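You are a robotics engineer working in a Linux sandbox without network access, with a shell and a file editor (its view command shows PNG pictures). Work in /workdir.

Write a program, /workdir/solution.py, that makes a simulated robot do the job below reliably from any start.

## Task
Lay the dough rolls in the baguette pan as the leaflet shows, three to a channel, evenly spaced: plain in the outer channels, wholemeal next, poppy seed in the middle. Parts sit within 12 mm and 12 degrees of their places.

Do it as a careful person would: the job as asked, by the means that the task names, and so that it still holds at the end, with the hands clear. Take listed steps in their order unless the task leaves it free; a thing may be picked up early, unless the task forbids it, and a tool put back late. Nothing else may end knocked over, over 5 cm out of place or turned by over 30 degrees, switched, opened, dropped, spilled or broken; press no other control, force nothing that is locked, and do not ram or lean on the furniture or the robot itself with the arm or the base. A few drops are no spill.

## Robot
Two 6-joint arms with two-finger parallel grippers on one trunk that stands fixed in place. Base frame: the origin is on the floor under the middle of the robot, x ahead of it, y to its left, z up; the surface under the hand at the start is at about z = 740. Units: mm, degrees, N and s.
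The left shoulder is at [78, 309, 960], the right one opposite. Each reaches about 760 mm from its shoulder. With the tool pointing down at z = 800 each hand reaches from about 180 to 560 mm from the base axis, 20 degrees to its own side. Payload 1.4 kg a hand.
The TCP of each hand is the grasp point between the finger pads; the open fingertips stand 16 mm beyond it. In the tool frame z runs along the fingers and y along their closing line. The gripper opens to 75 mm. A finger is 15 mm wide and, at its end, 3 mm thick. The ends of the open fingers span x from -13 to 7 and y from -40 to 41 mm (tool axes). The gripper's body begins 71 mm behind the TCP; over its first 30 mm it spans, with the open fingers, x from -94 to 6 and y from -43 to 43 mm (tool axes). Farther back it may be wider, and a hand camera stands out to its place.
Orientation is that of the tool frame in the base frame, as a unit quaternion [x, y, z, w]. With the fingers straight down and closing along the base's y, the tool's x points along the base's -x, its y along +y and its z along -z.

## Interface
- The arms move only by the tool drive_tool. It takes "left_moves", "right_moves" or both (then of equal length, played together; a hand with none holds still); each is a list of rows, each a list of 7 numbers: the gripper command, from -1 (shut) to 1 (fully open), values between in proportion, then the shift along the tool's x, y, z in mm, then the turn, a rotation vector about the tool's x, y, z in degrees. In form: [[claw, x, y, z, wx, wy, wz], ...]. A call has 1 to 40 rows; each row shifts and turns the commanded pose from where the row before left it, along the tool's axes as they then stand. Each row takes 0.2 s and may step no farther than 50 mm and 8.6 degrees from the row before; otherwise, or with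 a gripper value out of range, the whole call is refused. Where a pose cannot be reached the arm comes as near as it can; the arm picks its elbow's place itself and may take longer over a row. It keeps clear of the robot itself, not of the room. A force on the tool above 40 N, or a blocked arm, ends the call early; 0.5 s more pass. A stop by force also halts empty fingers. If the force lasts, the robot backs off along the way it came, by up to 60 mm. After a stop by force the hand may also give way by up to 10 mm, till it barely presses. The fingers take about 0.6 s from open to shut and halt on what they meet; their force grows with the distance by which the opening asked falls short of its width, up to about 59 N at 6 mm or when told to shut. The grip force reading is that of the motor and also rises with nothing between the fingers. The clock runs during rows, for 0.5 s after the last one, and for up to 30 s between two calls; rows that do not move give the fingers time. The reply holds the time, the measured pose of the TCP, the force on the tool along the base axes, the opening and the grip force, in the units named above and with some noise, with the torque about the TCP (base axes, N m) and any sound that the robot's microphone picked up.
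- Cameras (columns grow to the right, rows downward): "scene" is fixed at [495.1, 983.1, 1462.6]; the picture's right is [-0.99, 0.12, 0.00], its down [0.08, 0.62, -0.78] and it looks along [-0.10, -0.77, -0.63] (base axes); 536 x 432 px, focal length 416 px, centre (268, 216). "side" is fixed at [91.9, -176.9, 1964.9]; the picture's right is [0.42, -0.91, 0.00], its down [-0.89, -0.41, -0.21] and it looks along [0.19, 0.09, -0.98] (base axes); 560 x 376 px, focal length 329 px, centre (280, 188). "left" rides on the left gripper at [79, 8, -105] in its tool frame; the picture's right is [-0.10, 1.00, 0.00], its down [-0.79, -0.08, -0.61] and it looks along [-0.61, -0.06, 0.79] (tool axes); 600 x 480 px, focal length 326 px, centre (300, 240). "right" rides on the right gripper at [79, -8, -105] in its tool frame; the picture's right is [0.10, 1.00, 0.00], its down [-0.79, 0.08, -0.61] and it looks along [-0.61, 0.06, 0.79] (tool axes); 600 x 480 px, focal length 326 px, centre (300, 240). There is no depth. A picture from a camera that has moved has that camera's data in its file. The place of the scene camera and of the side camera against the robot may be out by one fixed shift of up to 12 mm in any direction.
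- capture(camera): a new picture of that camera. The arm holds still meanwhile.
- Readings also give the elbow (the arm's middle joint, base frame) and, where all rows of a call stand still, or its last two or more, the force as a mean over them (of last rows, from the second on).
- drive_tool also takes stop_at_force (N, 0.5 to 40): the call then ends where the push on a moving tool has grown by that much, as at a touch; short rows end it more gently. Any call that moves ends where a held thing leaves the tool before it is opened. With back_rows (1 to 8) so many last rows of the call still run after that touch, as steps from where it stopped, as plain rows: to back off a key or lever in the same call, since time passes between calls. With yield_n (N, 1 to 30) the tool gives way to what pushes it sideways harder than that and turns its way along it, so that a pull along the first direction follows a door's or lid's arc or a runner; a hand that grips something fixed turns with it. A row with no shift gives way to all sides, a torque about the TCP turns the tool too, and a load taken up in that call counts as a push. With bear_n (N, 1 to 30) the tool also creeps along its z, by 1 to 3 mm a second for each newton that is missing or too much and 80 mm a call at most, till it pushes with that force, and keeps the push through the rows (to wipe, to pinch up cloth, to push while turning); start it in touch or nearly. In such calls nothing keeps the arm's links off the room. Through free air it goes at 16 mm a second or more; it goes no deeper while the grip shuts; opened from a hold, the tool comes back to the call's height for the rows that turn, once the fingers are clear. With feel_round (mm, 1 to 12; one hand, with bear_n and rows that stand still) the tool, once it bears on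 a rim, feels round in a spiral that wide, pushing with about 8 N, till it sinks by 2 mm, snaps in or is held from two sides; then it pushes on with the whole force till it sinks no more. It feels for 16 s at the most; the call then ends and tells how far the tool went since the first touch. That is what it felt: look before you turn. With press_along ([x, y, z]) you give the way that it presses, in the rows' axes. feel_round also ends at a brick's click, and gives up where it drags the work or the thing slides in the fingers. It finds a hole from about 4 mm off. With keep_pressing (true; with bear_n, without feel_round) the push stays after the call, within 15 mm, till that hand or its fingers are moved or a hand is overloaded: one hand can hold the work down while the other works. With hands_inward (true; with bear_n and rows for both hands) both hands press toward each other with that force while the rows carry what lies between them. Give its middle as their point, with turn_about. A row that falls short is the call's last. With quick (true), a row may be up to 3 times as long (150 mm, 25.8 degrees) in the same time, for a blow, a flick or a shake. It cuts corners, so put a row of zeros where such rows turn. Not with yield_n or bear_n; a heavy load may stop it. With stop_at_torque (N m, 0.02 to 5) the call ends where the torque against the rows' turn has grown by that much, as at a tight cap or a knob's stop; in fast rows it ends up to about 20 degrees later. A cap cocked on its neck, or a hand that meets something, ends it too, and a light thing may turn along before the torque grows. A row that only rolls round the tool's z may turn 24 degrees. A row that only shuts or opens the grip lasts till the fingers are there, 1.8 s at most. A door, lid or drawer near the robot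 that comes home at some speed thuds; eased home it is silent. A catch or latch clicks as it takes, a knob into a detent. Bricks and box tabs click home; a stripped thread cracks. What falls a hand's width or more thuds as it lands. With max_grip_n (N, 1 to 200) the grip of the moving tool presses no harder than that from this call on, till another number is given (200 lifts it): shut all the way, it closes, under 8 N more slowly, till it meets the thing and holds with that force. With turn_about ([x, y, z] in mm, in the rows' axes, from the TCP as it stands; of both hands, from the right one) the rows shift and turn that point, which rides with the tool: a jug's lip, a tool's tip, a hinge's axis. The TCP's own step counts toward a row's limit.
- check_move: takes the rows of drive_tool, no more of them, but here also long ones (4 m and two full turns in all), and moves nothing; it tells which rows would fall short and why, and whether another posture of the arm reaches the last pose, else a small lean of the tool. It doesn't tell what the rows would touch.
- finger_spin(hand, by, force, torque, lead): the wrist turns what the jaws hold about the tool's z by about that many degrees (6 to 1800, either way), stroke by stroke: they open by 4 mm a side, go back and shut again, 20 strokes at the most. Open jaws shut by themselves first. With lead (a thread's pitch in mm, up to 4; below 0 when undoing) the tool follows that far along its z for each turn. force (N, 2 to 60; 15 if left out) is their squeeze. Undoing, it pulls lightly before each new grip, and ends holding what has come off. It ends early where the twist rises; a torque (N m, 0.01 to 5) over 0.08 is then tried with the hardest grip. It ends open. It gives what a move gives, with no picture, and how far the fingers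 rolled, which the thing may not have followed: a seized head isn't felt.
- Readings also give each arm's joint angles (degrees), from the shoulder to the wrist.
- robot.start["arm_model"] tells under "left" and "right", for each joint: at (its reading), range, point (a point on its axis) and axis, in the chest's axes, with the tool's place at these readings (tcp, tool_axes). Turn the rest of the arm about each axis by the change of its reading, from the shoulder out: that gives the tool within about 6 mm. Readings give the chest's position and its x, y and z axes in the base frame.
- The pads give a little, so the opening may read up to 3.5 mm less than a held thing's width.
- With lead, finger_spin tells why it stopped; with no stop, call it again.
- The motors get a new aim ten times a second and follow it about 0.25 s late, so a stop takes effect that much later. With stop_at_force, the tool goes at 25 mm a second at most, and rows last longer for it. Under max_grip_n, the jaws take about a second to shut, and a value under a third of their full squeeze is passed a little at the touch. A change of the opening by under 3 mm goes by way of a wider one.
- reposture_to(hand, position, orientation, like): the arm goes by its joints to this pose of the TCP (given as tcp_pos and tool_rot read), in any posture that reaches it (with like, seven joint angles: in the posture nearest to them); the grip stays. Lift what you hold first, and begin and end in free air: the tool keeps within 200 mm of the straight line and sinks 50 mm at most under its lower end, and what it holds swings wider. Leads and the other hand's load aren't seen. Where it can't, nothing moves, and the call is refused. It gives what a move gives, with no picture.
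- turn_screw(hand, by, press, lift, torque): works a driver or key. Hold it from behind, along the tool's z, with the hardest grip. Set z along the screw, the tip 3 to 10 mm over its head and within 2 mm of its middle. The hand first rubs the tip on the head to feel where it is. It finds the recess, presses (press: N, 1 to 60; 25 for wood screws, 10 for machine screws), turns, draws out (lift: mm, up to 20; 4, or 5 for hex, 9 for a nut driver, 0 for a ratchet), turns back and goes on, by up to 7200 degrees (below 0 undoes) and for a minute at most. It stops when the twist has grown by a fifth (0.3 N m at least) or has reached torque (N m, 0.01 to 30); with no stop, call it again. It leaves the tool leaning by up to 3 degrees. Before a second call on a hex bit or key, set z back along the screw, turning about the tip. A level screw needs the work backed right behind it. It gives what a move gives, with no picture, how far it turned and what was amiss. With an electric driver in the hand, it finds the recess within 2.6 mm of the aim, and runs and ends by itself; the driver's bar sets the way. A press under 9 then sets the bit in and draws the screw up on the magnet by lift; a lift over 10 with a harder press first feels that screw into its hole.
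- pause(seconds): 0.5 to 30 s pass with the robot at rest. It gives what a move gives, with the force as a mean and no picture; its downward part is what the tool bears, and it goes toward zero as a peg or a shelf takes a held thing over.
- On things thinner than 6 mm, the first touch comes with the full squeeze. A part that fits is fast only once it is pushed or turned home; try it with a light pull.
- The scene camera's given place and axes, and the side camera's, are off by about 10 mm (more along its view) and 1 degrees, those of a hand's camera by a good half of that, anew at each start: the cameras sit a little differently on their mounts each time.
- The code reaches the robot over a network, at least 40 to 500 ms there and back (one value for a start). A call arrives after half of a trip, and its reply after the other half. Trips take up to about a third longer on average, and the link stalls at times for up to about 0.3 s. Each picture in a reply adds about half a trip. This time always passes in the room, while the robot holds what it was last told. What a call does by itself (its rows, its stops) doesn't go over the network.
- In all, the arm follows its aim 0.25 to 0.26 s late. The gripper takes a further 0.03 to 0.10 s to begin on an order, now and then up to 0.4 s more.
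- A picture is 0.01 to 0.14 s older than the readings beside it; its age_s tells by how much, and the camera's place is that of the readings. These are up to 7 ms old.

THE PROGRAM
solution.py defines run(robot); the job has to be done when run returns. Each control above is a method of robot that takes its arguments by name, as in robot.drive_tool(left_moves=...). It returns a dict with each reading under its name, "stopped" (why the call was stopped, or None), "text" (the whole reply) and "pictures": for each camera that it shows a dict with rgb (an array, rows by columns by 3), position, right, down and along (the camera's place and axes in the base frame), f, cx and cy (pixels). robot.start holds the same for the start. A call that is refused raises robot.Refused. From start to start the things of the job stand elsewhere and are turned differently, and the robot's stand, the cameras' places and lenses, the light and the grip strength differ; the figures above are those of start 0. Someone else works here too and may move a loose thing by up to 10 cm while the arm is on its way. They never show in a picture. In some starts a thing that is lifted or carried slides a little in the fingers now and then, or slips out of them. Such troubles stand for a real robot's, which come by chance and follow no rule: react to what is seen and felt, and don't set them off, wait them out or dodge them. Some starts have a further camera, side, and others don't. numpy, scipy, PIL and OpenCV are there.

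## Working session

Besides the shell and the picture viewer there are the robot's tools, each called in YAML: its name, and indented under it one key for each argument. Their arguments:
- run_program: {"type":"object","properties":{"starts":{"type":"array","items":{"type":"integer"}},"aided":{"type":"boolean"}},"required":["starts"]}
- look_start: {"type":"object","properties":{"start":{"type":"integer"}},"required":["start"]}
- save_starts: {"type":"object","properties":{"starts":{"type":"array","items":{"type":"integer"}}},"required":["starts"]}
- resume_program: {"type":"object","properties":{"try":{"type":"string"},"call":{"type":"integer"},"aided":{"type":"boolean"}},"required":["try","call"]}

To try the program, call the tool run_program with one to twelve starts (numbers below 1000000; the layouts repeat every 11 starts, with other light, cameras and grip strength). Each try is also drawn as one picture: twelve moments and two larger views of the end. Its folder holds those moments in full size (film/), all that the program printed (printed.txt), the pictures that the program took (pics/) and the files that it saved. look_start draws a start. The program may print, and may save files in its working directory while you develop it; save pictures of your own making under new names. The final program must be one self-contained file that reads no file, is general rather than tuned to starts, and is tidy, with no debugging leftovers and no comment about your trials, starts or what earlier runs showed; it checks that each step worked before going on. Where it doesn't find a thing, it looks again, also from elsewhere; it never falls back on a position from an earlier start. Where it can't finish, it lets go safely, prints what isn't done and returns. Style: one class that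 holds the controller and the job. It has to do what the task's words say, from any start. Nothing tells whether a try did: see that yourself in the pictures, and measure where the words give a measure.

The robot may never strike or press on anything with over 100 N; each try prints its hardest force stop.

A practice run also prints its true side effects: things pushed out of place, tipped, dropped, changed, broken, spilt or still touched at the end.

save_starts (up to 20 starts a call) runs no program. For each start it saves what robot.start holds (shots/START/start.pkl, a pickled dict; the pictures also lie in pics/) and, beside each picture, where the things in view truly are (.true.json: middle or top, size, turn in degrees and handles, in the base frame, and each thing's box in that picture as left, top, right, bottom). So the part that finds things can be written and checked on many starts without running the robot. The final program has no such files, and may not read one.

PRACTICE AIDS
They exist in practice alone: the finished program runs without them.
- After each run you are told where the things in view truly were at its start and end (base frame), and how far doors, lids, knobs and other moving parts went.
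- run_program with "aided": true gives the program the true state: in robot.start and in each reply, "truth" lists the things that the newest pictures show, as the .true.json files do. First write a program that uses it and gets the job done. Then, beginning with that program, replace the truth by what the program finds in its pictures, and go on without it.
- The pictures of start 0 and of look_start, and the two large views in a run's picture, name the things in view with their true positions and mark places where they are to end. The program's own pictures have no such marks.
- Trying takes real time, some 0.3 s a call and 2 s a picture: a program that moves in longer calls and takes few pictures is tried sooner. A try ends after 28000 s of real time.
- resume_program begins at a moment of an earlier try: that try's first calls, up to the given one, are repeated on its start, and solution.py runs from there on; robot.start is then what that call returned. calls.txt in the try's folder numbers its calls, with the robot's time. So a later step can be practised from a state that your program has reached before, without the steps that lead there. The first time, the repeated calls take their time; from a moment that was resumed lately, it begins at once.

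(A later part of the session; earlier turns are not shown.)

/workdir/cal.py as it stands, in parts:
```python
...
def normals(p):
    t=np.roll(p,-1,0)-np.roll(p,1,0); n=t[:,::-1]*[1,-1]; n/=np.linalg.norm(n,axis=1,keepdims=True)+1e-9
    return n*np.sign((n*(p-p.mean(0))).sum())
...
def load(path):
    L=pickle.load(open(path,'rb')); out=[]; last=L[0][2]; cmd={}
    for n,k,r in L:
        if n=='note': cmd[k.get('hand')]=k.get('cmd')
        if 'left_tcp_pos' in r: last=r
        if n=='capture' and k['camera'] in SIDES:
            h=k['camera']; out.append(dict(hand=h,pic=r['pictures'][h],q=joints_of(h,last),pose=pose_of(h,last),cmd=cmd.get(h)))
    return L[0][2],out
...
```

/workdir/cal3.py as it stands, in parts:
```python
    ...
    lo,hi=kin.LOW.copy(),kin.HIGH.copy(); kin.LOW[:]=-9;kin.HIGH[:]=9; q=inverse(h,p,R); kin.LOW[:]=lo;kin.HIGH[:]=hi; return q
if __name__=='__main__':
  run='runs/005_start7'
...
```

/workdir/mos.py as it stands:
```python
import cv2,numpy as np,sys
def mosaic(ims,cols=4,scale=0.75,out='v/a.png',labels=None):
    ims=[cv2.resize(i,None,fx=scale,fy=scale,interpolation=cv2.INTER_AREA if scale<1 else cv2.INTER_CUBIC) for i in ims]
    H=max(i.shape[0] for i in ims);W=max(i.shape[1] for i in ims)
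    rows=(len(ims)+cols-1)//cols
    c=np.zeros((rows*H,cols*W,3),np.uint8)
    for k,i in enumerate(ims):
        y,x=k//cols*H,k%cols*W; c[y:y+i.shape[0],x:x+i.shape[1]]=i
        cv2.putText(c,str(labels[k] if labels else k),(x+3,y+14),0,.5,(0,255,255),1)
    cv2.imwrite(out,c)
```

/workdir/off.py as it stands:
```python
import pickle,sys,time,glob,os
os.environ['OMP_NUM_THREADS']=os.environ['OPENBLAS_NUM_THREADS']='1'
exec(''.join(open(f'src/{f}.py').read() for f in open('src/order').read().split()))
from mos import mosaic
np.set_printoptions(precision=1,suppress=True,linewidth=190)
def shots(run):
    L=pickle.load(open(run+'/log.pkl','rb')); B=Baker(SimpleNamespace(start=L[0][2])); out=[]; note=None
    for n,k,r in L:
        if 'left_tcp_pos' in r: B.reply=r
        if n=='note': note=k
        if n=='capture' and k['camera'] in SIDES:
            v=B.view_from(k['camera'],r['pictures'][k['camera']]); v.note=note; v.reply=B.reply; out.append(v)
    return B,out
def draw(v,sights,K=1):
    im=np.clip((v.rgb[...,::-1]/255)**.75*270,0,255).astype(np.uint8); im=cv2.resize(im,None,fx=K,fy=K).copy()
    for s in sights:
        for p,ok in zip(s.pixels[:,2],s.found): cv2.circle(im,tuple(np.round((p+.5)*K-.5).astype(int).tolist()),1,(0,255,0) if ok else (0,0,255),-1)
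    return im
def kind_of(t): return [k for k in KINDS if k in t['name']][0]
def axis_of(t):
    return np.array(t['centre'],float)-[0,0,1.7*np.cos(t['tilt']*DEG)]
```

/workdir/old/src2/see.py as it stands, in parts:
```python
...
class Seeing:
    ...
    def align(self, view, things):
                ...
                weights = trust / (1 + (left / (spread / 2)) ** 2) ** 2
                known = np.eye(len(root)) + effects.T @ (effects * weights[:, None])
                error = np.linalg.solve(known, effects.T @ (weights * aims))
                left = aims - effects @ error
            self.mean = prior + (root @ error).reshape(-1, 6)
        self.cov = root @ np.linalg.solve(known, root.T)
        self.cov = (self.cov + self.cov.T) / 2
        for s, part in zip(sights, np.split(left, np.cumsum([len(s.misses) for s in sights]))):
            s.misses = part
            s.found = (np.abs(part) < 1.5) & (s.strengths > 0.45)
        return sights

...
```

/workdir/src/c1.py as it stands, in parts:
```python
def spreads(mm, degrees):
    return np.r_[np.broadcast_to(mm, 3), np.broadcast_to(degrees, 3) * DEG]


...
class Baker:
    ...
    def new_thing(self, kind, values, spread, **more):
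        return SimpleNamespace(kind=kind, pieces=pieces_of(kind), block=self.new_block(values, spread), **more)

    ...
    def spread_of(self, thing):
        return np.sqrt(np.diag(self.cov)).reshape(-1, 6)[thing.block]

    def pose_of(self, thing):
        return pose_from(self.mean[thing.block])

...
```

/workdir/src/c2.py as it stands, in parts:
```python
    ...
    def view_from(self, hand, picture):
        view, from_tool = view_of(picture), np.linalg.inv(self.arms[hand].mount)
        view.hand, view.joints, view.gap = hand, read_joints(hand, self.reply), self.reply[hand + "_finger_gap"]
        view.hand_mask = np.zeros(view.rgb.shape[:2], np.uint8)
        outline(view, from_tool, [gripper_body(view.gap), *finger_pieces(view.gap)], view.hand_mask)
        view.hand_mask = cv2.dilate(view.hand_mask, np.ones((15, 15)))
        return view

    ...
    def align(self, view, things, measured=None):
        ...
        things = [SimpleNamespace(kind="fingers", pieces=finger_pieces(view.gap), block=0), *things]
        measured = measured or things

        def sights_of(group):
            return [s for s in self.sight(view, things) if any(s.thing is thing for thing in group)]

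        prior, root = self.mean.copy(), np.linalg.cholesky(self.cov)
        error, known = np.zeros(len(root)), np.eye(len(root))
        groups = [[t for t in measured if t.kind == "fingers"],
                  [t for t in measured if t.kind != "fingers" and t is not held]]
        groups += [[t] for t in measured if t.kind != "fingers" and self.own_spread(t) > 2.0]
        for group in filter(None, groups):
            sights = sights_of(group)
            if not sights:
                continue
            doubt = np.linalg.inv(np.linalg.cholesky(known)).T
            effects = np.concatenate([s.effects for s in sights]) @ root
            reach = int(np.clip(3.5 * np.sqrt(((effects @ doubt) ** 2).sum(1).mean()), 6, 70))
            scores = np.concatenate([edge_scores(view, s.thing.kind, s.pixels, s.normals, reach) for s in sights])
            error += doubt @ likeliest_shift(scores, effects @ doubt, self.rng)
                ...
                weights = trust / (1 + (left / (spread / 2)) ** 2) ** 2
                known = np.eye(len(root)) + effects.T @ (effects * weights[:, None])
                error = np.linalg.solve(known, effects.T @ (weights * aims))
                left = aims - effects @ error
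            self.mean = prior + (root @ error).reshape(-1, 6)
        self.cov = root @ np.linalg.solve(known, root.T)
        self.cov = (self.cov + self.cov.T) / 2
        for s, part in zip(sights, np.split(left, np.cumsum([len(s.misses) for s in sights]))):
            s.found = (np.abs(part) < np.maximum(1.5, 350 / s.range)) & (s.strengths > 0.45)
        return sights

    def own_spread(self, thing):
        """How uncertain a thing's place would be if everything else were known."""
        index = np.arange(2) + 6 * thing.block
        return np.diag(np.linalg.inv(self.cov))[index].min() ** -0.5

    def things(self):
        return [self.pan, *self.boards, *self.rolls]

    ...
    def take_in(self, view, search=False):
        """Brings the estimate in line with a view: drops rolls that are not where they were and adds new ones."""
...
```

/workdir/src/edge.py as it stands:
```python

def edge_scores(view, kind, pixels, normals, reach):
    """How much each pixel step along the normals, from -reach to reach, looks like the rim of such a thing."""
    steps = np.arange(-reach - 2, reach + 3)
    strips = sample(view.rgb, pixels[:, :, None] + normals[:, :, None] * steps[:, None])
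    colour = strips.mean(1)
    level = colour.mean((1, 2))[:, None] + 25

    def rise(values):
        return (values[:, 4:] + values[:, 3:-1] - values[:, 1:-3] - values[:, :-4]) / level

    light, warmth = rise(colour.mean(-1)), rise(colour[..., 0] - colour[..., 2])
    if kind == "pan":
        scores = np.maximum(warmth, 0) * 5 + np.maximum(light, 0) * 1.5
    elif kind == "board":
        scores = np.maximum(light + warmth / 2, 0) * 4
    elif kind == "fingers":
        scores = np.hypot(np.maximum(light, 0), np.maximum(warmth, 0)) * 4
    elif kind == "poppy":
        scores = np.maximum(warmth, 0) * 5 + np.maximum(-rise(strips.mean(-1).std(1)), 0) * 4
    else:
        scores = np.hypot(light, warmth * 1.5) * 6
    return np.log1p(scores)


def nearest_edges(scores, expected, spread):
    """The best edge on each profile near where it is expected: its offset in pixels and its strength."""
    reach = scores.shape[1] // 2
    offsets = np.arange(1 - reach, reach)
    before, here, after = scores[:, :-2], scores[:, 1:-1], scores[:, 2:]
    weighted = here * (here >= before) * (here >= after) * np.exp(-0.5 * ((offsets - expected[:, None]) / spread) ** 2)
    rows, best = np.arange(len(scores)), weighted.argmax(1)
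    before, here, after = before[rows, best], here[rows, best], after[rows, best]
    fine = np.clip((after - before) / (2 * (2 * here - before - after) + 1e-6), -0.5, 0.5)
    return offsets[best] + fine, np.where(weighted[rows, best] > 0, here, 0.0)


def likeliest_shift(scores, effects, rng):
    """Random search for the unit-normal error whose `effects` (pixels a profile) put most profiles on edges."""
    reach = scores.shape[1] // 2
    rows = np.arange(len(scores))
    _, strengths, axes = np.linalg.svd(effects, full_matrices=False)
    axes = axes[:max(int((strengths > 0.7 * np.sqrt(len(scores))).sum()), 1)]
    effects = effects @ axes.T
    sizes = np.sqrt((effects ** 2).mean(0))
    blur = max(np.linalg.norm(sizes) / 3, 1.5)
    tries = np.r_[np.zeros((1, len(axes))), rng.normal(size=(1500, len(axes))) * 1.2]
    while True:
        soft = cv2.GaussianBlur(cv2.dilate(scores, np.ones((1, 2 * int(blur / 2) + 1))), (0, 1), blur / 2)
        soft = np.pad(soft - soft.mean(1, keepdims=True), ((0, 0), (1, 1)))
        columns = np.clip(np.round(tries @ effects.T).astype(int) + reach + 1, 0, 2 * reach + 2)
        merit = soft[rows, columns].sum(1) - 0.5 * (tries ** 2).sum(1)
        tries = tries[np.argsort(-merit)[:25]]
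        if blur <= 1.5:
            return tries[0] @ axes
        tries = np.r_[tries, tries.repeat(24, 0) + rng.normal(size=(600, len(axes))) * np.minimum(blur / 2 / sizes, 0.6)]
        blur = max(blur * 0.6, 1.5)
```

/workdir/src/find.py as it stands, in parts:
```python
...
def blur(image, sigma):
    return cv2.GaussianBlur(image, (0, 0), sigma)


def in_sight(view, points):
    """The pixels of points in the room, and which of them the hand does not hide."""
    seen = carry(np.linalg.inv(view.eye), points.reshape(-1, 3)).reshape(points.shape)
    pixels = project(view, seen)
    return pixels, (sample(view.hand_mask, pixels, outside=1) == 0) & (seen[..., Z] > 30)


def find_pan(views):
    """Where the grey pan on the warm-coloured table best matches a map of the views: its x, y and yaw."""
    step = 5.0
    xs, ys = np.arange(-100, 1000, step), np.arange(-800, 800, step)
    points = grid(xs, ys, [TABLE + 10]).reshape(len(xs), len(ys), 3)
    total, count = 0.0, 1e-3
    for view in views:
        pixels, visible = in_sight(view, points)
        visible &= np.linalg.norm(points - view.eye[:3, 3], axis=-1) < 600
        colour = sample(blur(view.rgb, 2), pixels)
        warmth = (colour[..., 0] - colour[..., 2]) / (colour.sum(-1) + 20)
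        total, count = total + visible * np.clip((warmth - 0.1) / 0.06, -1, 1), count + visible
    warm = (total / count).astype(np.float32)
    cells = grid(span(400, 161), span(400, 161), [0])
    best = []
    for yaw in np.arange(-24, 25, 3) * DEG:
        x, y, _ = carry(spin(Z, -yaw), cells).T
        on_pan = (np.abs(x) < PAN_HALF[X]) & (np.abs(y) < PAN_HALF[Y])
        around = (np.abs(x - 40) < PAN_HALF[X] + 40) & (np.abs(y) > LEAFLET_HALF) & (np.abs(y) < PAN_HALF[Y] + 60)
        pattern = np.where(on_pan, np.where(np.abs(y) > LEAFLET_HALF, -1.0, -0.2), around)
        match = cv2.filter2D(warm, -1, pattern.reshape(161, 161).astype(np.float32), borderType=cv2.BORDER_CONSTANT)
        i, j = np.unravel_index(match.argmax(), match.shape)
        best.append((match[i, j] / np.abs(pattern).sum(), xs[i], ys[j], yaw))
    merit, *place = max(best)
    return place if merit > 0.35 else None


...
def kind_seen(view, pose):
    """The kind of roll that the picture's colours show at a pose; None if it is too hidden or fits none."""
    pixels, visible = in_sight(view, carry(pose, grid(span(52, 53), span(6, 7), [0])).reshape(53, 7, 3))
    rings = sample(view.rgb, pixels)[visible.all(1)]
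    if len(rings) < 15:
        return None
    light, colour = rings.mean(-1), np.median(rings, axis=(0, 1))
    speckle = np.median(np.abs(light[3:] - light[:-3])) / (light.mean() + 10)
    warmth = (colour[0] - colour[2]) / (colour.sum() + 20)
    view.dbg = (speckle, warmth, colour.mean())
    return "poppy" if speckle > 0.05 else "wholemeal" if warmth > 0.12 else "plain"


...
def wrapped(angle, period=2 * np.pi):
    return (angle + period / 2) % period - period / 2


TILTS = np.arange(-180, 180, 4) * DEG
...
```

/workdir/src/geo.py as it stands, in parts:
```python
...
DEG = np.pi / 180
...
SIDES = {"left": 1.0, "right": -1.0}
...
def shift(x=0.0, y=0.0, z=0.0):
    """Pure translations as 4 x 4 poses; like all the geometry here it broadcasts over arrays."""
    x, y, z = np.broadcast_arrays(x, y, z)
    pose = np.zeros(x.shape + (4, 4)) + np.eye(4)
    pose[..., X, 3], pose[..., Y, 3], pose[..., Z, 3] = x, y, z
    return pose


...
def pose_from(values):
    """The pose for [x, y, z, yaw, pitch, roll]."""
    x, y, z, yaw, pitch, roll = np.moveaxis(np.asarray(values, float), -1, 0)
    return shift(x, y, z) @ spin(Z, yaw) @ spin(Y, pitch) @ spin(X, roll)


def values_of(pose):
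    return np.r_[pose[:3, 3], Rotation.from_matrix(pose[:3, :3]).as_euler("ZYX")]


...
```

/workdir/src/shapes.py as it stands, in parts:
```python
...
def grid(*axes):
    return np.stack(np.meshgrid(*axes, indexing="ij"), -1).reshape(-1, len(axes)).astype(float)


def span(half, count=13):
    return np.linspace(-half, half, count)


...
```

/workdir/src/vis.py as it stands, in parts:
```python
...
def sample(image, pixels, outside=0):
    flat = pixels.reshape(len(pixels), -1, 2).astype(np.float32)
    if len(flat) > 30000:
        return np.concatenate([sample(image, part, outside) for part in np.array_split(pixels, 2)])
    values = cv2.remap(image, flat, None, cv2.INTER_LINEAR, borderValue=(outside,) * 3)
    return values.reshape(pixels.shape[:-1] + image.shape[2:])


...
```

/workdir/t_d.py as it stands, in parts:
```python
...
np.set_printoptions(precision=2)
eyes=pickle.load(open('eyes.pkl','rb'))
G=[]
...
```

```bash
cd /workdir; sed -i 's/\[TABLE + 10\]/[TABLE + 20]/' src/find.py; cat > t_e.py <<'E'
exec(open('off.py').read())
def report(B,T,full=False):
    pan=[t for t in T if 'pan' in t['name']][0]; off=B.mean[B.pan.block,:2]-pan['centre'][:2]
    print('  pan',off,B.spread_of(B.pan)[:2],round(B.mean[B.pan.block,3]/DEG,2),'rolls',len(B.rolls))
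    TR=[t for t in T if 'roll' in t['name']]; used=set(); errs=[]
    F=shift(*pan['centre'][:2],740)@np.linalg.inv(B.pose_of(B.pan))
    for r in B.rolls:
        m=values_of(F@B.pose_of(r)); d=[np.linalg.norm(axis_of(t)-m[:3]) for t in TR]; i=int(np.argmin(d)); t=TR[i]; used.add(i)
        p=np.exp(r.belief-r.belief.max()); p/=p.sum(); conf=p[np.abs(wrapped(TILTS-m[5]))<11*DEG].sum()
        e=m[:3]-axis_of(t); errs.append(e)
        if d[i]>4 or kind_of(t)!=r.kind or t['tilt']>3 or abs(m[5])>5*DEG or conf<.95: print('   ',r.kind[:5],kind_of(t)[:5],m[:2],e,'tilt',t['tilt'],round(m[4]/DEG),round(m[5]/DEG),round(conf,2))
    for i,t in enumerate(TR):
        if i not in used: print('    MISSING',t['name'],t['centre'],t['tilt'])
    print('   median err',np.median(np.abs(errs),0))
if __name__=='__main__':
  stats=[]
  for run in [f'runs/014_start{a}' for a in sys.argv[1:]]:
    B,V=shots(run); T=B.robot.start['truth']
    k=[i for i,v in enumerate(V) if v.hand=='right'][0]; V=V[:9]+V[k:k+9]
    t0=time.time(); x,y,yaw=find_pan(V)
    B.pan=B.new_thing('pan',[x,y,TABLE,yaw,0,0],spreads([20,15,.1],[3,.01,.01]))
    B.boards=[B.new_thing('board',values_of(B.pose_of(B.pan)@shift(50,440*s)),spreads([25,25,.1],[4,.01,.01])) for s in (1,-1)]
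    ims=[]
    for v in V: B.take_in(v)
    def dbg(view,values,kind,sights,good):
        if sights and kind:
            d=min(np.linalg.norm(axis_of(t)-values[:3]) for t in T if 'roll' in t['name']); stats.append((d<15,good,sights[0].found.mean(),kind,*view.dbg))
    B.dbg=dbg
    for v in V: s=B.take_in(v,search=True); ims.append(draw(v,s))
    print(run,round(time.time()-t0,1)); report(B,T)
  mosaic(ims[:12],cols=4,scale=.62)
  pickle.dump(stats,open('stats.pkl','wb'))
E
python t_e.py 0 1 2 3 5 > o1.txt 2>&1 & python t_e.py 6 8 9 10 > o2.txt 2>&1; wait; cat o1.txt o2.txt
```

```text
runs/014_start0 32.2
  pan [24.2  8.3] [1.4 1. ] -0.68 rolls 16
    plain plain [189.2 407.8] [-48.8  -5.2 -11.2] tilt 1 1 0 0.34
    plain plain [198.  408.5] [-40.   -4.5  17.3] tilt 1 4 92 0.65
    plain whole [368.9 425.4] [14.9  3.4 -0.1] tilt 1 0 0 0.88
    whole poppy [311.2 420.3] [15.2  6.3  0.1] tilt 1 0 0 0.55
    whole whole [447.9 393.1] [-46.1  -3.9  -0.2] tilt 1 0 32 0.55
    poppy plain [252.3 415.2] [14.3  2.2 -0. ] tilt 1 0 0 0.87
    plain plain [540.9 429.5] [-47.1  -3.5  -0.5] tilt 1 0 28 0.46
    poppy poppy [614.4 506.6] [-49.6  -7.4   0.1] tilt 1 0 0 0.6
    whole whole [658.  335.2] [-69.   16.2   9. ] tilt 31 -9 -116 0.43
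    plain whole [528.7  37.8] [-198.3 -281.2    5.6] tilt 31 1 0 0.44
    plain whole [ 242.6 -429.4] [22.6 10.6  0.7] tilt 1 0 0 0.96
    plain plain [ 301.1 -427.5] [17.1 -0.5 -0.5] tilt 1 0 0 0.94
    plain whole [ 470.  -436.5] [10.  -3.5 -0.1] tilt 1 0 40 0.55
    poppy plain [ 357.9 -433.4] [14.9 -6.4 -0.1] tilt 1 0 0 0.85
    plain plain [ 387.  -212.1] [ 44.  214.9  -0.1] tilt 1 6 0 0.54
    whole whole [ 171.5 -453.5] [-48.5 -13.5  -9.7] tilt 1 3 0 0.53
    MISSING plain dough roll [413.0, 427.0, 767.0] 1
    MISSING poppy seed dough roll [401.0, -435.0, 767.0] 1
    MISSING plain dough roll [518.0, -442.0, 767.0] 1
    MISSING wholemeal dough roll [654.0, -407.0, 767.0] 1
   median err [42.   5.8  0.4]
runs/014_start1 25.9
  pan [-11.2  -4.1] [1.4 1. ] -0.07 rolls 13
    poppy poppy [334.3 552.7] [-0.7 -1.3  0. ] tilt 1 0 0 0.92
    plain plain [276.2 559.3] [-0.8 -0.7  0. ] tilt 1 0 0 0.92
    plain plain [756.6 392.6] [-1.4  1.6 -0.1] tilt 31 -3 0 0.54
    whole whole [ 258.1 -343.7] [-15.9  17.3 -11.3] tilt 1 0 0 0.34
    whole whole [ 259.3 -342.9] [-14.7  18.1  20.3] tilt 1 1 0 0.32
    plain plain [ 312.9 -352.8] [-19.1   3.2  -0.2] tilt 1 0 0 0.95
    plain plain [ 370.8 -344.1] [-19.2   5.9  -0.1] tilt 1 0 0 0.89
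    plain plain [ 551.  -313.5] [-35.   13.5  -0.6] tilt 1 -4 -136 0.47
    poppy poppy [ 427.6 -346.1] [-21.4   5.9   0. ] tilt 1 0 0 0.87
    MISSING poppy seed dough roll [753.0, 596.0, 762.0] 12
    MISSING wholemeal dough roll [507.0, -344.0, 767.0] 1
    MISSING wholemeal dough roll [726.0, -346.0, 766.0] 13
   median err [1.8 1.8 0.2]
runs/014_start2 25.9
  pan [  3.9 -13.7] [1.2 1. ] -0.64 rolls 13
    whole whole [540.6 506.5] [-2.4  3.5  0.2] tilt 1 0 0 0.98
    plain plain [423.3 516. ] [-3.7  2.  -0.2] tilt 1 0 0 0.98
    poppy poppy [305.1 514.9] [-3.9  1.9  0.1] tilt 1 0 0 0.95
    whole whole [364.2 516.7] [-3.8  1.7 -0. ] tilt 1 0 0 0.97
    plain plain [229.9 526.4] [-4.1  1.4  0.1] tilt 1 0 0 0.92
    plain plain [663.2 556.6] [-1.8  3.6 -1.7] tilt 1 1 0 0.35
    plain plain [ 263.5 -408.2] [-4.5 10.8  0.1] tilt 1 0 60 0.29
    whole whole [ 435.7 -413.2] [-8.3  4.8  0. ] tilt 1 0 -148 0.52
    plain plain [ 492.6 -418.5] [-9.4  5.5 -0.5] tilt 1 0 36 0.61
    plain plain [ 321.3 -414.2] [-5.7  2.8 -0.1] tilt 1 0 0 0.83
    whole whole [ 204.7 -419.6] [-4.3  1.4  0. ] tilt 1 0 0 0.81
    whole whole [ 613.5 -456.1] [-13.5   6.9  -2.8] tilt 1 -1 -156 0.47
    MISSING poppy seed dough roll [739.0, 366.0, 756.0] 31
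    MISSING poppy seed dough roll [385.0, -422.0, 767.0] 1
   median err [4.1 2.9 0.1]
runs/014_start3 21.8
  pan [20.7  3. ] [1.9 1.3] -0.5 rolls 7
    whole whole [702.1 502.5] [19.1 37.5  1.2] tilt 1 1 0 0.38
    whole whole [677.2 326.3] [11.2  0.3  0.2] tilt 31 -1 0 0.42
    plain whole [ 219.9 -385.3] [24.9  0.7  0.1] tilt 1 0 0 0.93
    plain plain [ 278.6 -383.6] [25.6  3.4  0.1] tilt 1 0 0 0.78
    whole whole [ 155.8 -383.4] [-39.2   2.6  -9.9] tilt 1 -2 0 0.45
    poppy poppy [ 330.7 -452.9] [-32.3   6.1  -0.7] tilt 1 0 0 0.4
    whole whole [ 389.9 -384.9] [-39.1  11.1  -0.4] tilt 1 0 112 0.44
    MISSING plain dough roll [159.0, 507.0, 767.0] 1
    MISSING poppy seed dough roll [217.0, 506.0, 767.0] 1
    MISSING wholemeal dough roll [276.0, 512.0, 767.0] 1
    MISSING plain dough roll [334.0, 515.0, 767.0] 1
    MISSING plain dough roll [448.0, 519.0, 767.0] 1
    MISSING poppy seed dough roll [569.0, 512.0, 767.0] 1
    MISSING plain dough roll [312.0, -388.0, 767.0] 1
    MISSING plain dough roll [527.0, -463.0, 767.0] 1
    MISSING wholemeal dough roll [675.0, -294.0, 755.0] 3
   median err [25.6  3.4  0.4]
runs/014_start5 25.3
  pan [-11.3   4.2] [1.3 1.1] 0.28 rolls 11
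    plain plain [224.  421.8] [ 3.  -3.2 -7.3] tilt 1 0 0 0.63
    plain plain [565.2 440.3] [-6.8 -7.7 -0.3] tilt 1 0 44 0.97
    poppy poppy [281.2 396.8] [ 6.2 -2.2  0. ] tilt 1 0 0 0.89
    whole whole [486.3 399.6] [-0.7 -4.4  1.5] tilt 1 3 128 0.54
    plain plain [ 279.3 -428.4] [ 5.3  3.6 -0.1] tilt 1 0 0 0.19
    whole whole [ 197.4 -438. ] [5.4 3.  0.3] tilt 1 0 0 0.63
    whole whole [ 448.8 -423.8] [-1.2  7.2 -0.3] tilt 1 0 44 0.89
    poppy poppy [ 392.6 -428.8] [ 1.6  6.2 -0. ] tilt 1 0 0 0.8
    plain plain [ 337.2 -426.5] [ 4.2  3.5 -0.1] tilt 1 0 0 0.1
    whole whole [ 624.7 -404.2] [-11.3  10.8   2.3] tilt 1 -4 48 0.96
    plain plain [ 510.9 -430.1] [ 2.9  6.9 -0.1] tilt 1 0 44 0.63
    MISSING wholemeal dough roll [338.0, 435.0, 767.0] 1
    MISSING plain dough roll [396.0, 441.0, 767.0] 1
    MISSING wholemeal dough roll [742.0, 440.0, 756.0] 31
    MISSING poppy seed dough roll [651.0, 507.0, 767.0] 1
   median err [4.2 4.4 0.3]
runs/014_start6 26.1
  pan [26.1  3.5] [1.7 1.3] -0.2 rolls 10
    poppy plain [276.7 397.2] [10.7 -2.8  0.1] tilt 1 0 0 0.89
    plain whole [390.2 405.6] [ 7.2 -2.4 -0.2] tilt 1 0 0 0.81
    plain plain [217.  392.4] [-49.   -7.6 -11.1] tilt 1 0 0 0.34
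    whole poppy [333.6 401.1] [8.6 0.1 0. ] tilt 1 0 36 0.41
    plain plain [223.8 397.1] [-42.2  -2.9  16.1] tilt 1 -3 -32 0.29
    whole whole [501.4 402.2] [ 1.4 -4.8 -0.5] tilt 1 0 48 0.87
    plain whole [554.5 412.6] [-3.5 -1.4 -0.1] tilt 1 0 0 0.29
    plain whole [ 230.4 -493.3] [30.4 36.7  0. ] tilt 1 0 0 0.91
    plain plain [ 319.9 -270.7] [-13.1 198.3   3.6] tilt 1 -3 0 0.64
    plain plain [ 320.  -160.1] [-13.  308.9  13.5] tilt 1 15 0 0.59
    MISSING plain dough roll [441.0, 413.0, 767.0] 1
    MISSING plain dough roll [617.0, 417.0, 767.0] 1
    MISSING poppy seed dough roll [756.0, 384.0, 759.0] 62
    MISSING plain dough roll [275.0, -474.0, 767.0] 1
    MISSING poppy seed dough roll [392.0, -473.0, 767.0] 1
    MISSING wholemeal dough roll [709.0, -418.0, 752.0] 143
    MISSING plain dough roll [509.0, -470.0, 767.0] 1
    MISSING wholemeal dough roll [568.0, -471.0, 767.0] 1
   median err [11.9  3.9  0.3]
runs/014_start8 27.9
  pan [ 1.6 -3.3] [1.4 1. ] -0.51 rolls 14
    poppy poppy [341.2 499.7] [ 2.2 -0.3 -0.1] tilt 1 0 0 0.92
    whole whole [398.7 537.6] [ 1.7 -0.4 -0.1] tilt 1 0 0 0.94
    whole whole [515.6 528.3] [ 1.6  0.3 -0.4] tilt 1 0 0 0.89
    plain plain [260.8 526.5] [-0.2  1.5 -4.4] tilt 1 -3 0 0.5
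    plain plain [643.7 529.9] [12.7  0.9 38.6] tilt 1 3 0 0.33
    whole whole [748.  474.9] [-15.    3.9  10.7] tilt 31 0 0 0.6
    poppy poppy [689.9 525.1] [ 0.9  0.1 -0. ] tilt 1 0 0 0.83
    whole whole [ 252.  -360.6] [-23.    3.4  -5.8] tilt 1 3 0 0.55
    plain plain [ 312.7 -357.9] [-21.3   5.1  -0.1] tilt 1 0 0 0.96
    whole whole [ 580.9 -419.7] [-37.1  26.3  -1.1] tilt 1 1 68 1.0
    plain plain [ 369.3 -355.3] [-23.7   6.7  -0.4] tilt 1 0 0 0.92
    plain plain [ 536.4 -358.8] [-31.6  16.2  -0. ] tilt 1 0 0 0.81
    MISSING poppy seed dough roll [702.0, -423.0, 767.0] 1
    MISSING wholemeal dough roll [509.0, -415.0, 767.0] 1
   median err [7.5 1.2 0.2]
runs/014_start9 19.5
  pan [16.1 -0.2] [1.9 1.6] 1.04 rolls 5
    plain plain [172.4 432. ] [-43.6  -5.   -9. ] tilt 1 2 0 0.34
    plain plain [191.7 433.7] [-24.3  -3.3  18. ] tilt 1 1 136 0.5
    whole whole [ 441.3 -489.4] [-16.7  -6.4   4.2] tilt 1 -1 0 0.67
    whole whole [ 656.7 -328.5] [ 7.7 -4.5  0.7] tilt 11 6 0 0.33
    whole whole [ 669.3 -328.1] [20.3 -4.1 34.2] tilt 11 7 0 0.34
    MISSING poppy seed dough roll [274.0, 436.0, 767.0] 1
    MISSING wholemeal dough roll [333.0, 441.0, 767.0] 1
    MISSING plain dough roll [391.0, 443.0, 767.0] 1
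    MISSING wholemeal dough roll [450.0, 436.0, 767.0] 1
    MISSING wholemeal dough roll [509.0, 440.0, 767.0] 1
    MISSING plain dough roll [692.0, 491.0, 762.0] 16
    MISSING poppy seed dough roll [716.0, 366.0, 759.0] 14
    MISSING wholemeal dough roll [225.0, -433.0, 767.0] 1
    MISSING plain dough roll [284.0, -431.0, 767.0] 1
    MISSING plain dough roll [343.0, -428.0, 767.0] 1
    MISSING poppy seed dough roll [401.0, -434.0, 767.0] 1
    MISSING plain dough roll [555.0, -404.0, 767.0] 1
   median err [20.3  4.5  9. ]
runs/014_start10 25.4
  pan [16.5 -6.8] [1.3 1. ] -0.73 rolls 13
    whole poppy [335.1 361.6] [12.1 -2.4 -0.3] tilt 1 0 40 0.45
    poppy poppy [279.4 362.9] [-43.6  -1.1   0.1] tilt 1 0 0 0.8
    plain plain [439.1 126.4] [  -0.9 -242.6   -3.5] tilt 1 -3 0 0.21
    plain plain [525.9 344.6] [-57.1  -4.4  -0. ] tilt 1 0 0 0.65
    whole whole [ 459.8 -468.3] [-3.2 -6.3  0.2] tilt 1 0 0 0.98
    plain plain [ 330. -501.] [-7. -1. -0.] tilt 1 0 0 0.98
    plain plain [ 390.6 -502.6] [-4.4 -7.6  0.1] tilt 1 0 0 0.85
    whole whole [ 634.4 -497.9] [ 4.4 -1.9 -0. ] tilt 1 0 0 0.62
    whole whole [ 270.9 -506.6] [-7.1 -2.6  0.1] tilt 1 0 0 0.94
    plain plain [ 389.5 -488.2] [-5.5  6.8 29.5] tilt 1 -4 -128 0.2
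    whole whole [ 624.3 -494.1] [-5.7  1.9 30.3] tilt 1 2 0 0.46
    whole whole [ 636.5 -491. ] [ 6.5  5.  61. ] tilt 1 0 0 0.53
    plain whole [422.8 -82.9] [-40.2 379.1  -3.4] tilt 1 2 0 0.6
    MISSING plain dough roll [241.0, 423.0, 767.0] 1
    MISSING wholemeal dough roll [382.0, 367.0, 767.0] 1
    MISSING wholemeal dough roll [669.0, 421.0, 767.0] 1
    MISSING wholemeal dough roll [767.0, 439.0, 756.0] 31
    MISSING poppy seed dough roll [763.0, 244.0, 759.0] 26
    MISSING poppy seed dough roll [774.0, -457.0, 752.0] 143
    MISSING plain dough roll [576.0, -476.0, 767.0] 1
   median err [6.5 4.4 0.2]
```

```bash
cd /workdir; cat > t_c.py <<'E'
exec(open('off.py').read())
B,V=shots('runs/014_start'+sys.argv[1]); T=B.robot.start['truth']; pan=[t for t in T if 'pan' in t['name']][0]
k=[i for i,v in enumerate(V) if v.hand=='right'][0]; V=V[:9]+V[k:k+9]
x,y,yaw=find_pan(V)
B.pan=B.new_thing('pan',[x,y,TABLE,yaw,0,0],spreads([20,15,.1],[3,.01,.01]))
B.boards=[B.new_thing('board',values_of(B.pose_of(B.pan)@shift(50,440*s)),spreads([25,25,.1],[4,.01,.01])) for s in (1,-1)]
ims=[]
for v in V[:6]:
    ims.append(draw(v,B.take_in(v))); print(B.mean[B.pan.block,:2]-pan['centre'][:2],B.spread_of(B.pan)[:2],B.mean[B.boards[0].block,:2]-B.mean[B.pan.block,:2],B.mean[0]/DEG,B.mean[3,:3])
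mosaic(ims,cols=3,scale=.8)
E
python t_c.py 9
```

```text
[10.8 -6.9] [12.4  9.6] [ 46.2 440.1] [-0.1  2.   1.8  1.  -0.3  0.9] [ 1.9 -2.8  1.8]
[ 8.2 -4.8] [11.9  7.5] [ 46.5 439.7] [-0.2  1.8  1.8  1.1 -1.2  1. ] [ 2.4 -2.7  2. ]
[11.5 -3.7] [11.  7.] [ 44.7 439.7] [-0.4  1.9  1.8  0.8 -1.1  0.5] [ 2.4 -2.3  1.3]
[8.6 0.3] [10.2  6.6] [ 51.3 438.8] [-0.3  2.4  1.5  0.5 -1.5  1.5] [ 2.3 -2.4  0.9]
[7.9 0.3] [9.8 6.6] [ 51.8 438.8] [-0.2  2.4  1.6  0.5 -1.5  1.5] [ 2.3 -2.4  0.7]
[15.8  0.9] [8.6 6.6] [ 43.6 439.9] [-0.7  2.2  1.7  0.5 -1.9 -0. ] [ 2.3 -2.8  1.2]
```

View /workdir/v/a.png

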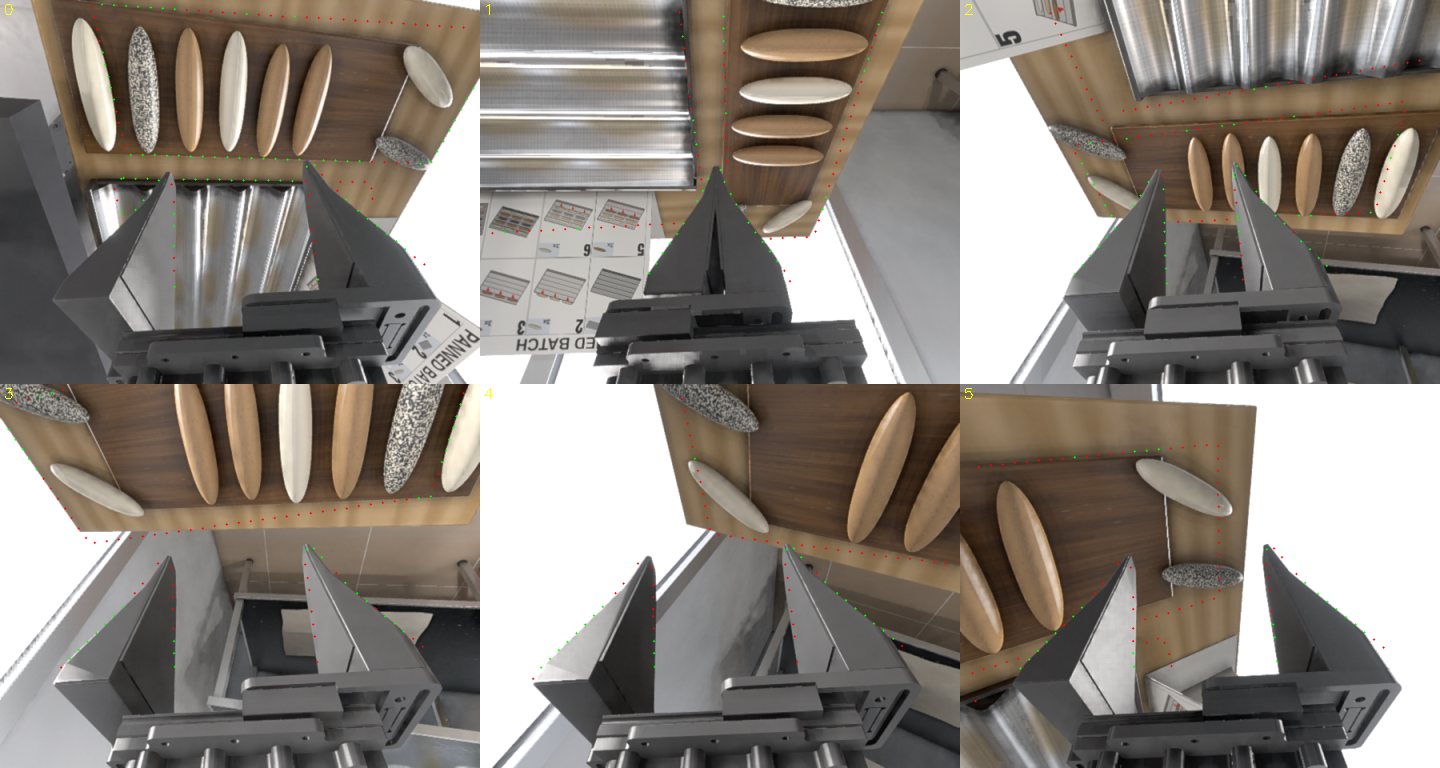

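```bash
cd /workdir; cat > t_c.py <<'E'
exec(open('off.py').read())
np.set_printoptions(precision=0)
eyes=pickle.load(open('eyes.pkl','rb'))
for run in eyes:
    B,V=shots(run); T=B.robot.start['truth']; pan=[t for t in T if 'pan' in t['name']][0]['centre']
    for h in SIDES:
        D={}
        for v,(e,n) in zip(V,eyes[run]):
            if n<2 or v.hand!=h: continue
            v.eye=e; b=blur(v.rgb,1.5); w=(b[...,0]-b[...,2])/(b.sum(-1)+20); sg=SIDES[h]
            def add(k,P):
                px,ok=in_sight(v,P[:,None]); D.setdefault(k,[]).extend(sample(w,px)[ok])
            add('table',grid(pan[0]+span(190),[pan[1]+322*sg],[740])); add('pan',grid(pan[0]+span(190,61),pan[1]+sg*np.array([200,260,285]),[755]))
            for t in T:
                if 'roll' in t['name'] and t['tilt']<3:
                    P=pose_from([*axis_of(t),t['yaw']*DEG,0,0])
                    if np.linalg.norm(P[:3,3]-e[:3,3])<450:
                        k=kind_seen(v,P)
                        if k: D.setdefault('w'+kind_of(t)[:2],[]).append(v.dbg[1]); D.setdefault('s'+kind_of(t)[:2],[]).append(v.dbg[0])
        f=lambda k,p=(3,97):np.percentile(D[k],p)*100
        print(run[14:],h[0],round(V[0].focal if h=='left' else V[-1].focal),'tab',f('table'),'pan',f('pan',(50,95)),'w',f('wpl'),f('wwh'),f('wpo'),'s',f('spl',(100,)),f('swh',(100,)),f('spo',(0,50)))
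E
python t_c.py
```

```text
0 l 326 tab [13. 21.] pan [0. 7.] w [3. 5.] [16. 19.] [0. 3.] s [1.] [2.] [18. 23.]
0 r 326 tab [13. 23.] pan [0. 7.] w [3. 5.] [10. 19.] [1. 3.] s [2.] [2.] [16. 24.]
1 l 326 tab [12. 18.] pan [-1.  7.] w [2. 3.] [16. 19.] [0. 2.] s [2.] [3.] [17. 21.]
1 r 326 tab [12. 18.] pan [-0.  7.] w [3. 5.] [17. 19.] [1. 3.] s [2.] [3.] [11. 16.]
10 l 326 tab [13. 22.] pan [0. 8.] w [4. 6.] [13. 21.] [2. 3.] s [3.] [2.] [22. 26.]Traceback (most recent call last):
  File "/workdir/t_c.py", line 21, in <module>
    print(run[14:],h[0],round(V[0].focal if h=='left' else V[-1].focal),'tab',f('table'),'pan',f('pan',(50,95)),'w',f('wpl'),f('wwh'),f('wpo'),'s',f('spl',(100,)),f('swh',(100,)),f('spo',(0,50)))
                                                                                                                                      ~^^^^^^^
  File "/workdir/t_c.py", line 20, in <lambda>
    f=lambda k,p=(3,97):np.percentile(D[k],p)*100
                                      ~^^^
KeyError: 'wpo'
```

```bash
cd /workdir; sed -i 's/np.percentile(D\[k\],p)/np.percentile(D.get(k,[np.nan]),p)/' t_c.py; python t_c.py | tail -13
```

```text
10 r 326 tab [17. 20.] pan [1. 8.] w [4. 7.] [16. 22.] [nan nan] s [2.] [2.] [nan nan]
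2 l 326 tab [13. 17.] pan [-3.  6.] w [1. 3.] [14. 18.] [-1.  1.] s [2.] [2.] [20. 23.]
2 r 326 tab [14. 18.] pan [-1.  6.] w [3. 5.] [12. 18.] [1. 3.] s [3.] [3.] [19. 27.]
3 l 326 tab [14. 20.] pan [0. 9.] w [4. 6.] [14. 20.] [1. 3.] s [2.] [2.] [20. 26.]
3 r 326 tab [14. 19.] pan [1. 8.] w [4. 5.] [16. 20.] [2. 4.] s [2.] [3.] [12. 17.]
5 l 326 tab [13. 20.] pan [2. 9.] w [4. 7.] [18. 22.] [1. 6.] s [1.] [2.] [14. 20.]
5 r 326 tab [12. 18.] pan [2. 9.] w [3. 7.] [14. 21.] [1. 4.] s [2.] [3.] [15. 20.]
6 l 326 tab [17. 21.] pan [3. 9.] w [4. 8.] [18. 22.] [3. 5.] s [4.] [2.] [16. 23.]
6 r 326 tab [13. 23.] pan [-0.  8.] w [2. 7.] [15. 21.] [2. 5.] s [2.] [3.] [17. 23.]
8 l 326 tab [15. 19.] pan [-0.  7.] w [1. 7.] [18. 20.] [-0.  3.] s [1.] [2.] [18. 25.]
8 r 326 tab [16. 21.] pan [1. 8.] w [2. 8.] [17. 21.] [3. 5.] s [2.] [6.] [10. 13.]
9 l 326 tab [16. 21.] pan [1. 9.] w [5. 6.] [19. 21.] [3. 4.] s [1.] [2.] [24. 26.]
9 r 326 tab [10. 14.] pan [-4.  4.] w [-3.  1.] [14. 18.] [-2. -0.] s [2.] [2.] [12. 18.]
```

```bash
cd /workdir; python - <<'E'
s=open('src/edge.py').read()
a=s.index('def edge_scores'); b=s.index('def nearest_edges')
s=s[:a]+'''def ramp(values, low, high):
    return np.clip((values - low) / (high - low), 0, 1)


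def warmth_of(colour):
    return (colour[..., 0] - colour[..., 2]) / (colour.sum(-1) + 20)


def edge_scores(view, kind, pixels, normals, reach):
    """How much each pixel step along the normals, from -reach to reach, looks like the rim of such a thing."""
    steps = np.arange(-reach - 7, reach + 8)
    strips = sample(view.rgb, pixels[:, :, None] + normals[:, :, None] * steps[:, None])
    colour = strips.mean(1)

    def band(values, first, last):
        return sum(values[:, 7 + step:][:, :2 * reach + 1] for step in range(first, last + 1)) / (last + 1 - first)

    level = band(colour.mean(-1), -7, 7) / 2 + colour.mean((1, 2))[:, None] / 2 + 25

    def rise(values):
        return 2 * (band(values, 1, 2) - band(values, -2, -1)) / level

    light, warmth, grain = rise(colour.mean(-1)), rise(colour[..., 0] - colour[..., 2]), strips.mean(-1).std(1)
    warm_inside, warm_outside = (ramp(warmth_of(band(colour, *ends)), 0.06, 0.12) for ends in ((-7, -2), (2, 7)))
    speckled = ramp(band(grain, -7, -2) / level, 0.03, 0.07)
    lighter, warmer = np.maximum(light, 0), np.maximum(warmth, 0)
    if kind == "pan":
        scores = (5 * warmer * warm_outside + 1.5 * lighter * (reach < 10)) * (1 - 0.7 * warm_inside)
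    elif kind == "board":
        scores = 4 * np.maximum(light + warmth / 2, 0) * warm_inside * warm_outside
    elif kind == "fingers":
        scores = 4 * np.hypot(lighter, warmer)
    elif kind == "poppy":
        scores = (5 * warmer + 4 * np.maximum(-rise(grain), 0)) * speckled
    else:
        right_colour = warm_inside if kind == "wholemeal" else 1 - 0.85 * warm_inside
        scores = 6 * np.hypot(light, 1.5 * warmth) * right_colour * (1 - 0.8 * speckled)
    return np.log1p(scores)


'''+s[b:]
s=s.replace("merit = soft[rows, columns].sum(1) - 0.5","merit = 0.4 * soft[rows, columns].sum(1) - 0.5")
open('src/edge.py','w').write(s)
s=open('src/c2.py').read()
s=s.replace('''        view.hand_mask = cv2.dilate(''','''        grey = np.median(view.rgb[view.hand_mask > 0], axis=0) + 15
        view.rgb *= np.clip(grey.mean() / grey, 0.88, 1.12)
        view.hand_mask = cv2.dilate(''')
s=s.replace('''        groups = [[t for t in measured if t.kind == "fingers"],
                  [t for t in measured if t.kind != "fingers" and t is not held]]
        groups += [[t] for t in measured if t.kind != "fingers" and self.own_spread(t) > 2.0]
''','''        own_spreads = np.diag(np.linalg.inv(self.cov)).reshape(-1, 6)[:, :2].min(1) ** -0.5
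        loose = [t.kind == "fingers" or t is held or t is not self.pan and own_spreads[t.block] > 2 for t in measured]
        groups = [[t] for t, alone in zip(measured, loose) if alone]
        groups.insert(1, [t for t, alone in zip(measured, loose) if not alone])
''')
a=s.index('    def own_spread'); b=s.index('    def things')
s=s[:a]+s[b:]
s=s.replace('''            s.found = (np.abs(part)''','''            s.misses = part
            s.found = (np.abs(part)''')
open('src/c2.py','w').write(s)
s=open('src/find.py').read()
s=s.replace('''        colour = sample(blur(view.rgb, 2), pixels)
        warmth = (colour[..., 0] - colour[..., 2]) / (colour.sum(-1) + 20)
''','''        warmth = warmth_of(sample(blur(view.rgb, 2), pixels))
''').replace("warmth = (colour[0] - colour[2]) / (colour.sum() + 20)","warmth = warmth_of(colour)").replace('speckle > 0.05','speckle > 0.08').replace('warmth > 0.12','warmth > 0.11')
open('src/find.py','w').write(s)
E
python t_c.py | cut -c1-80 | awk 'NR%3==0'
cat > t_c2.py <<'E'
exec(open('off.py').read())
B,V=shots('runs/014_start'+sys.argv[1]); T=B.robot.start['truth']; pan=[t for t in T if 'pan' in t['name']][0]
k=[i for i,v in enumerate(V) if v.hand=='right'][0]; V=V[:9]+V[k:k+9]
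x,y,yaw=find_pan(V)
B.pan=B.new_thing('pan',[x,y,TABLE,yaw,0,0],spreads([15,10,.1],[2,.01,.01]))
B.boards=[B.new_thing('board',values_of(B.pose_of(B.pan)@shift(50,440*s)),spreads([25,25,.1],[4,.01,.01])) for s in (1,-1)]
ims=[]
for v in V[:6]:
    ims.append(draw(v,B.take_in(v,search=True))); print(B.mean[B.pan.block,:2]-pan['centre'][:2],len(B.rolls),B.mean[B.boards[0].block,:2]-B.mean[B.pan.block,:2],B.mean[0]/DEG,B.mean[3,:3])
mosaic(ims,cols=3,scale=.8)
E
python t_c2.py 9
```

```text
1 l 326 tab [14. 20.] pan [1. 8.] w [4. 5.] [18. 21.] [2. 3.] s [2.] [3.] [17. 2
10 r 326 tab [16. 22.] pan [1. 9.] w [4. 8.] [16. 23.] [nan nan] s [2.] [2.] [na
3 l 326 tab [14. 21.] pan [ 1. 10.] w [4. 7.] [15. 21.] [2. 4.] s [2.] [2.] [20.
5 r 326 tab [11. 19.] pan [ 2. 10.] w [4. 9.] [15. 21.] [2. 5.] s [2.] [3.] [15.
8 l 326 tab [16. 20.] pan [1. 8.] w [2. 8.] [18. 21.] [1. 5.] s [1.] [2.] [18. 2
9 r 326 tab [14. 18.] pan [0. 8.] w [1. 6.] [18. 22.] [3. 4.] s [2.] [2.] [12. 1
[ 3.8 -7.6] 6 [ 45.9 452.7] [ 0.4 -0.6 -0.5 -0.5 -0.3 -1.1] [ 2.1 -1.7 -1. ]
[ 3.7 -6.3] 8 [ 47.1 452.1] [-0.4 -0.8 -0.5 -0.3 -0.8 -1.7] [ 1.9 -1.1 -1.7]
[ 2.6 -5.5] 8 [ 47.3 451.3] [-0.8 -0.8 -0.3 -0.5 -0.9 -2. ] [ 1.8 -0.9 -2.5]
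[ 0.9 -5.6] 9 [ 48.7 451.1] [-1.  -0.7 -0.2 -0.6 -1.1 -2.1] [ 1.9 -0.9 -3. ]
[ 1.1 -5.6] 9 [ 48.9 451.1] [-1.  -0.9 -0.1 -0.7 -1.1 -2.1] [ 1.9 -0.9 -3.3]
[ 1.2 -5.7] 9 [ 48.9 451. ] [-1.1 -0.9 -0.1 -0.7 -1.1 -2.2] [ 1.9 -0.9 -3.3]
```

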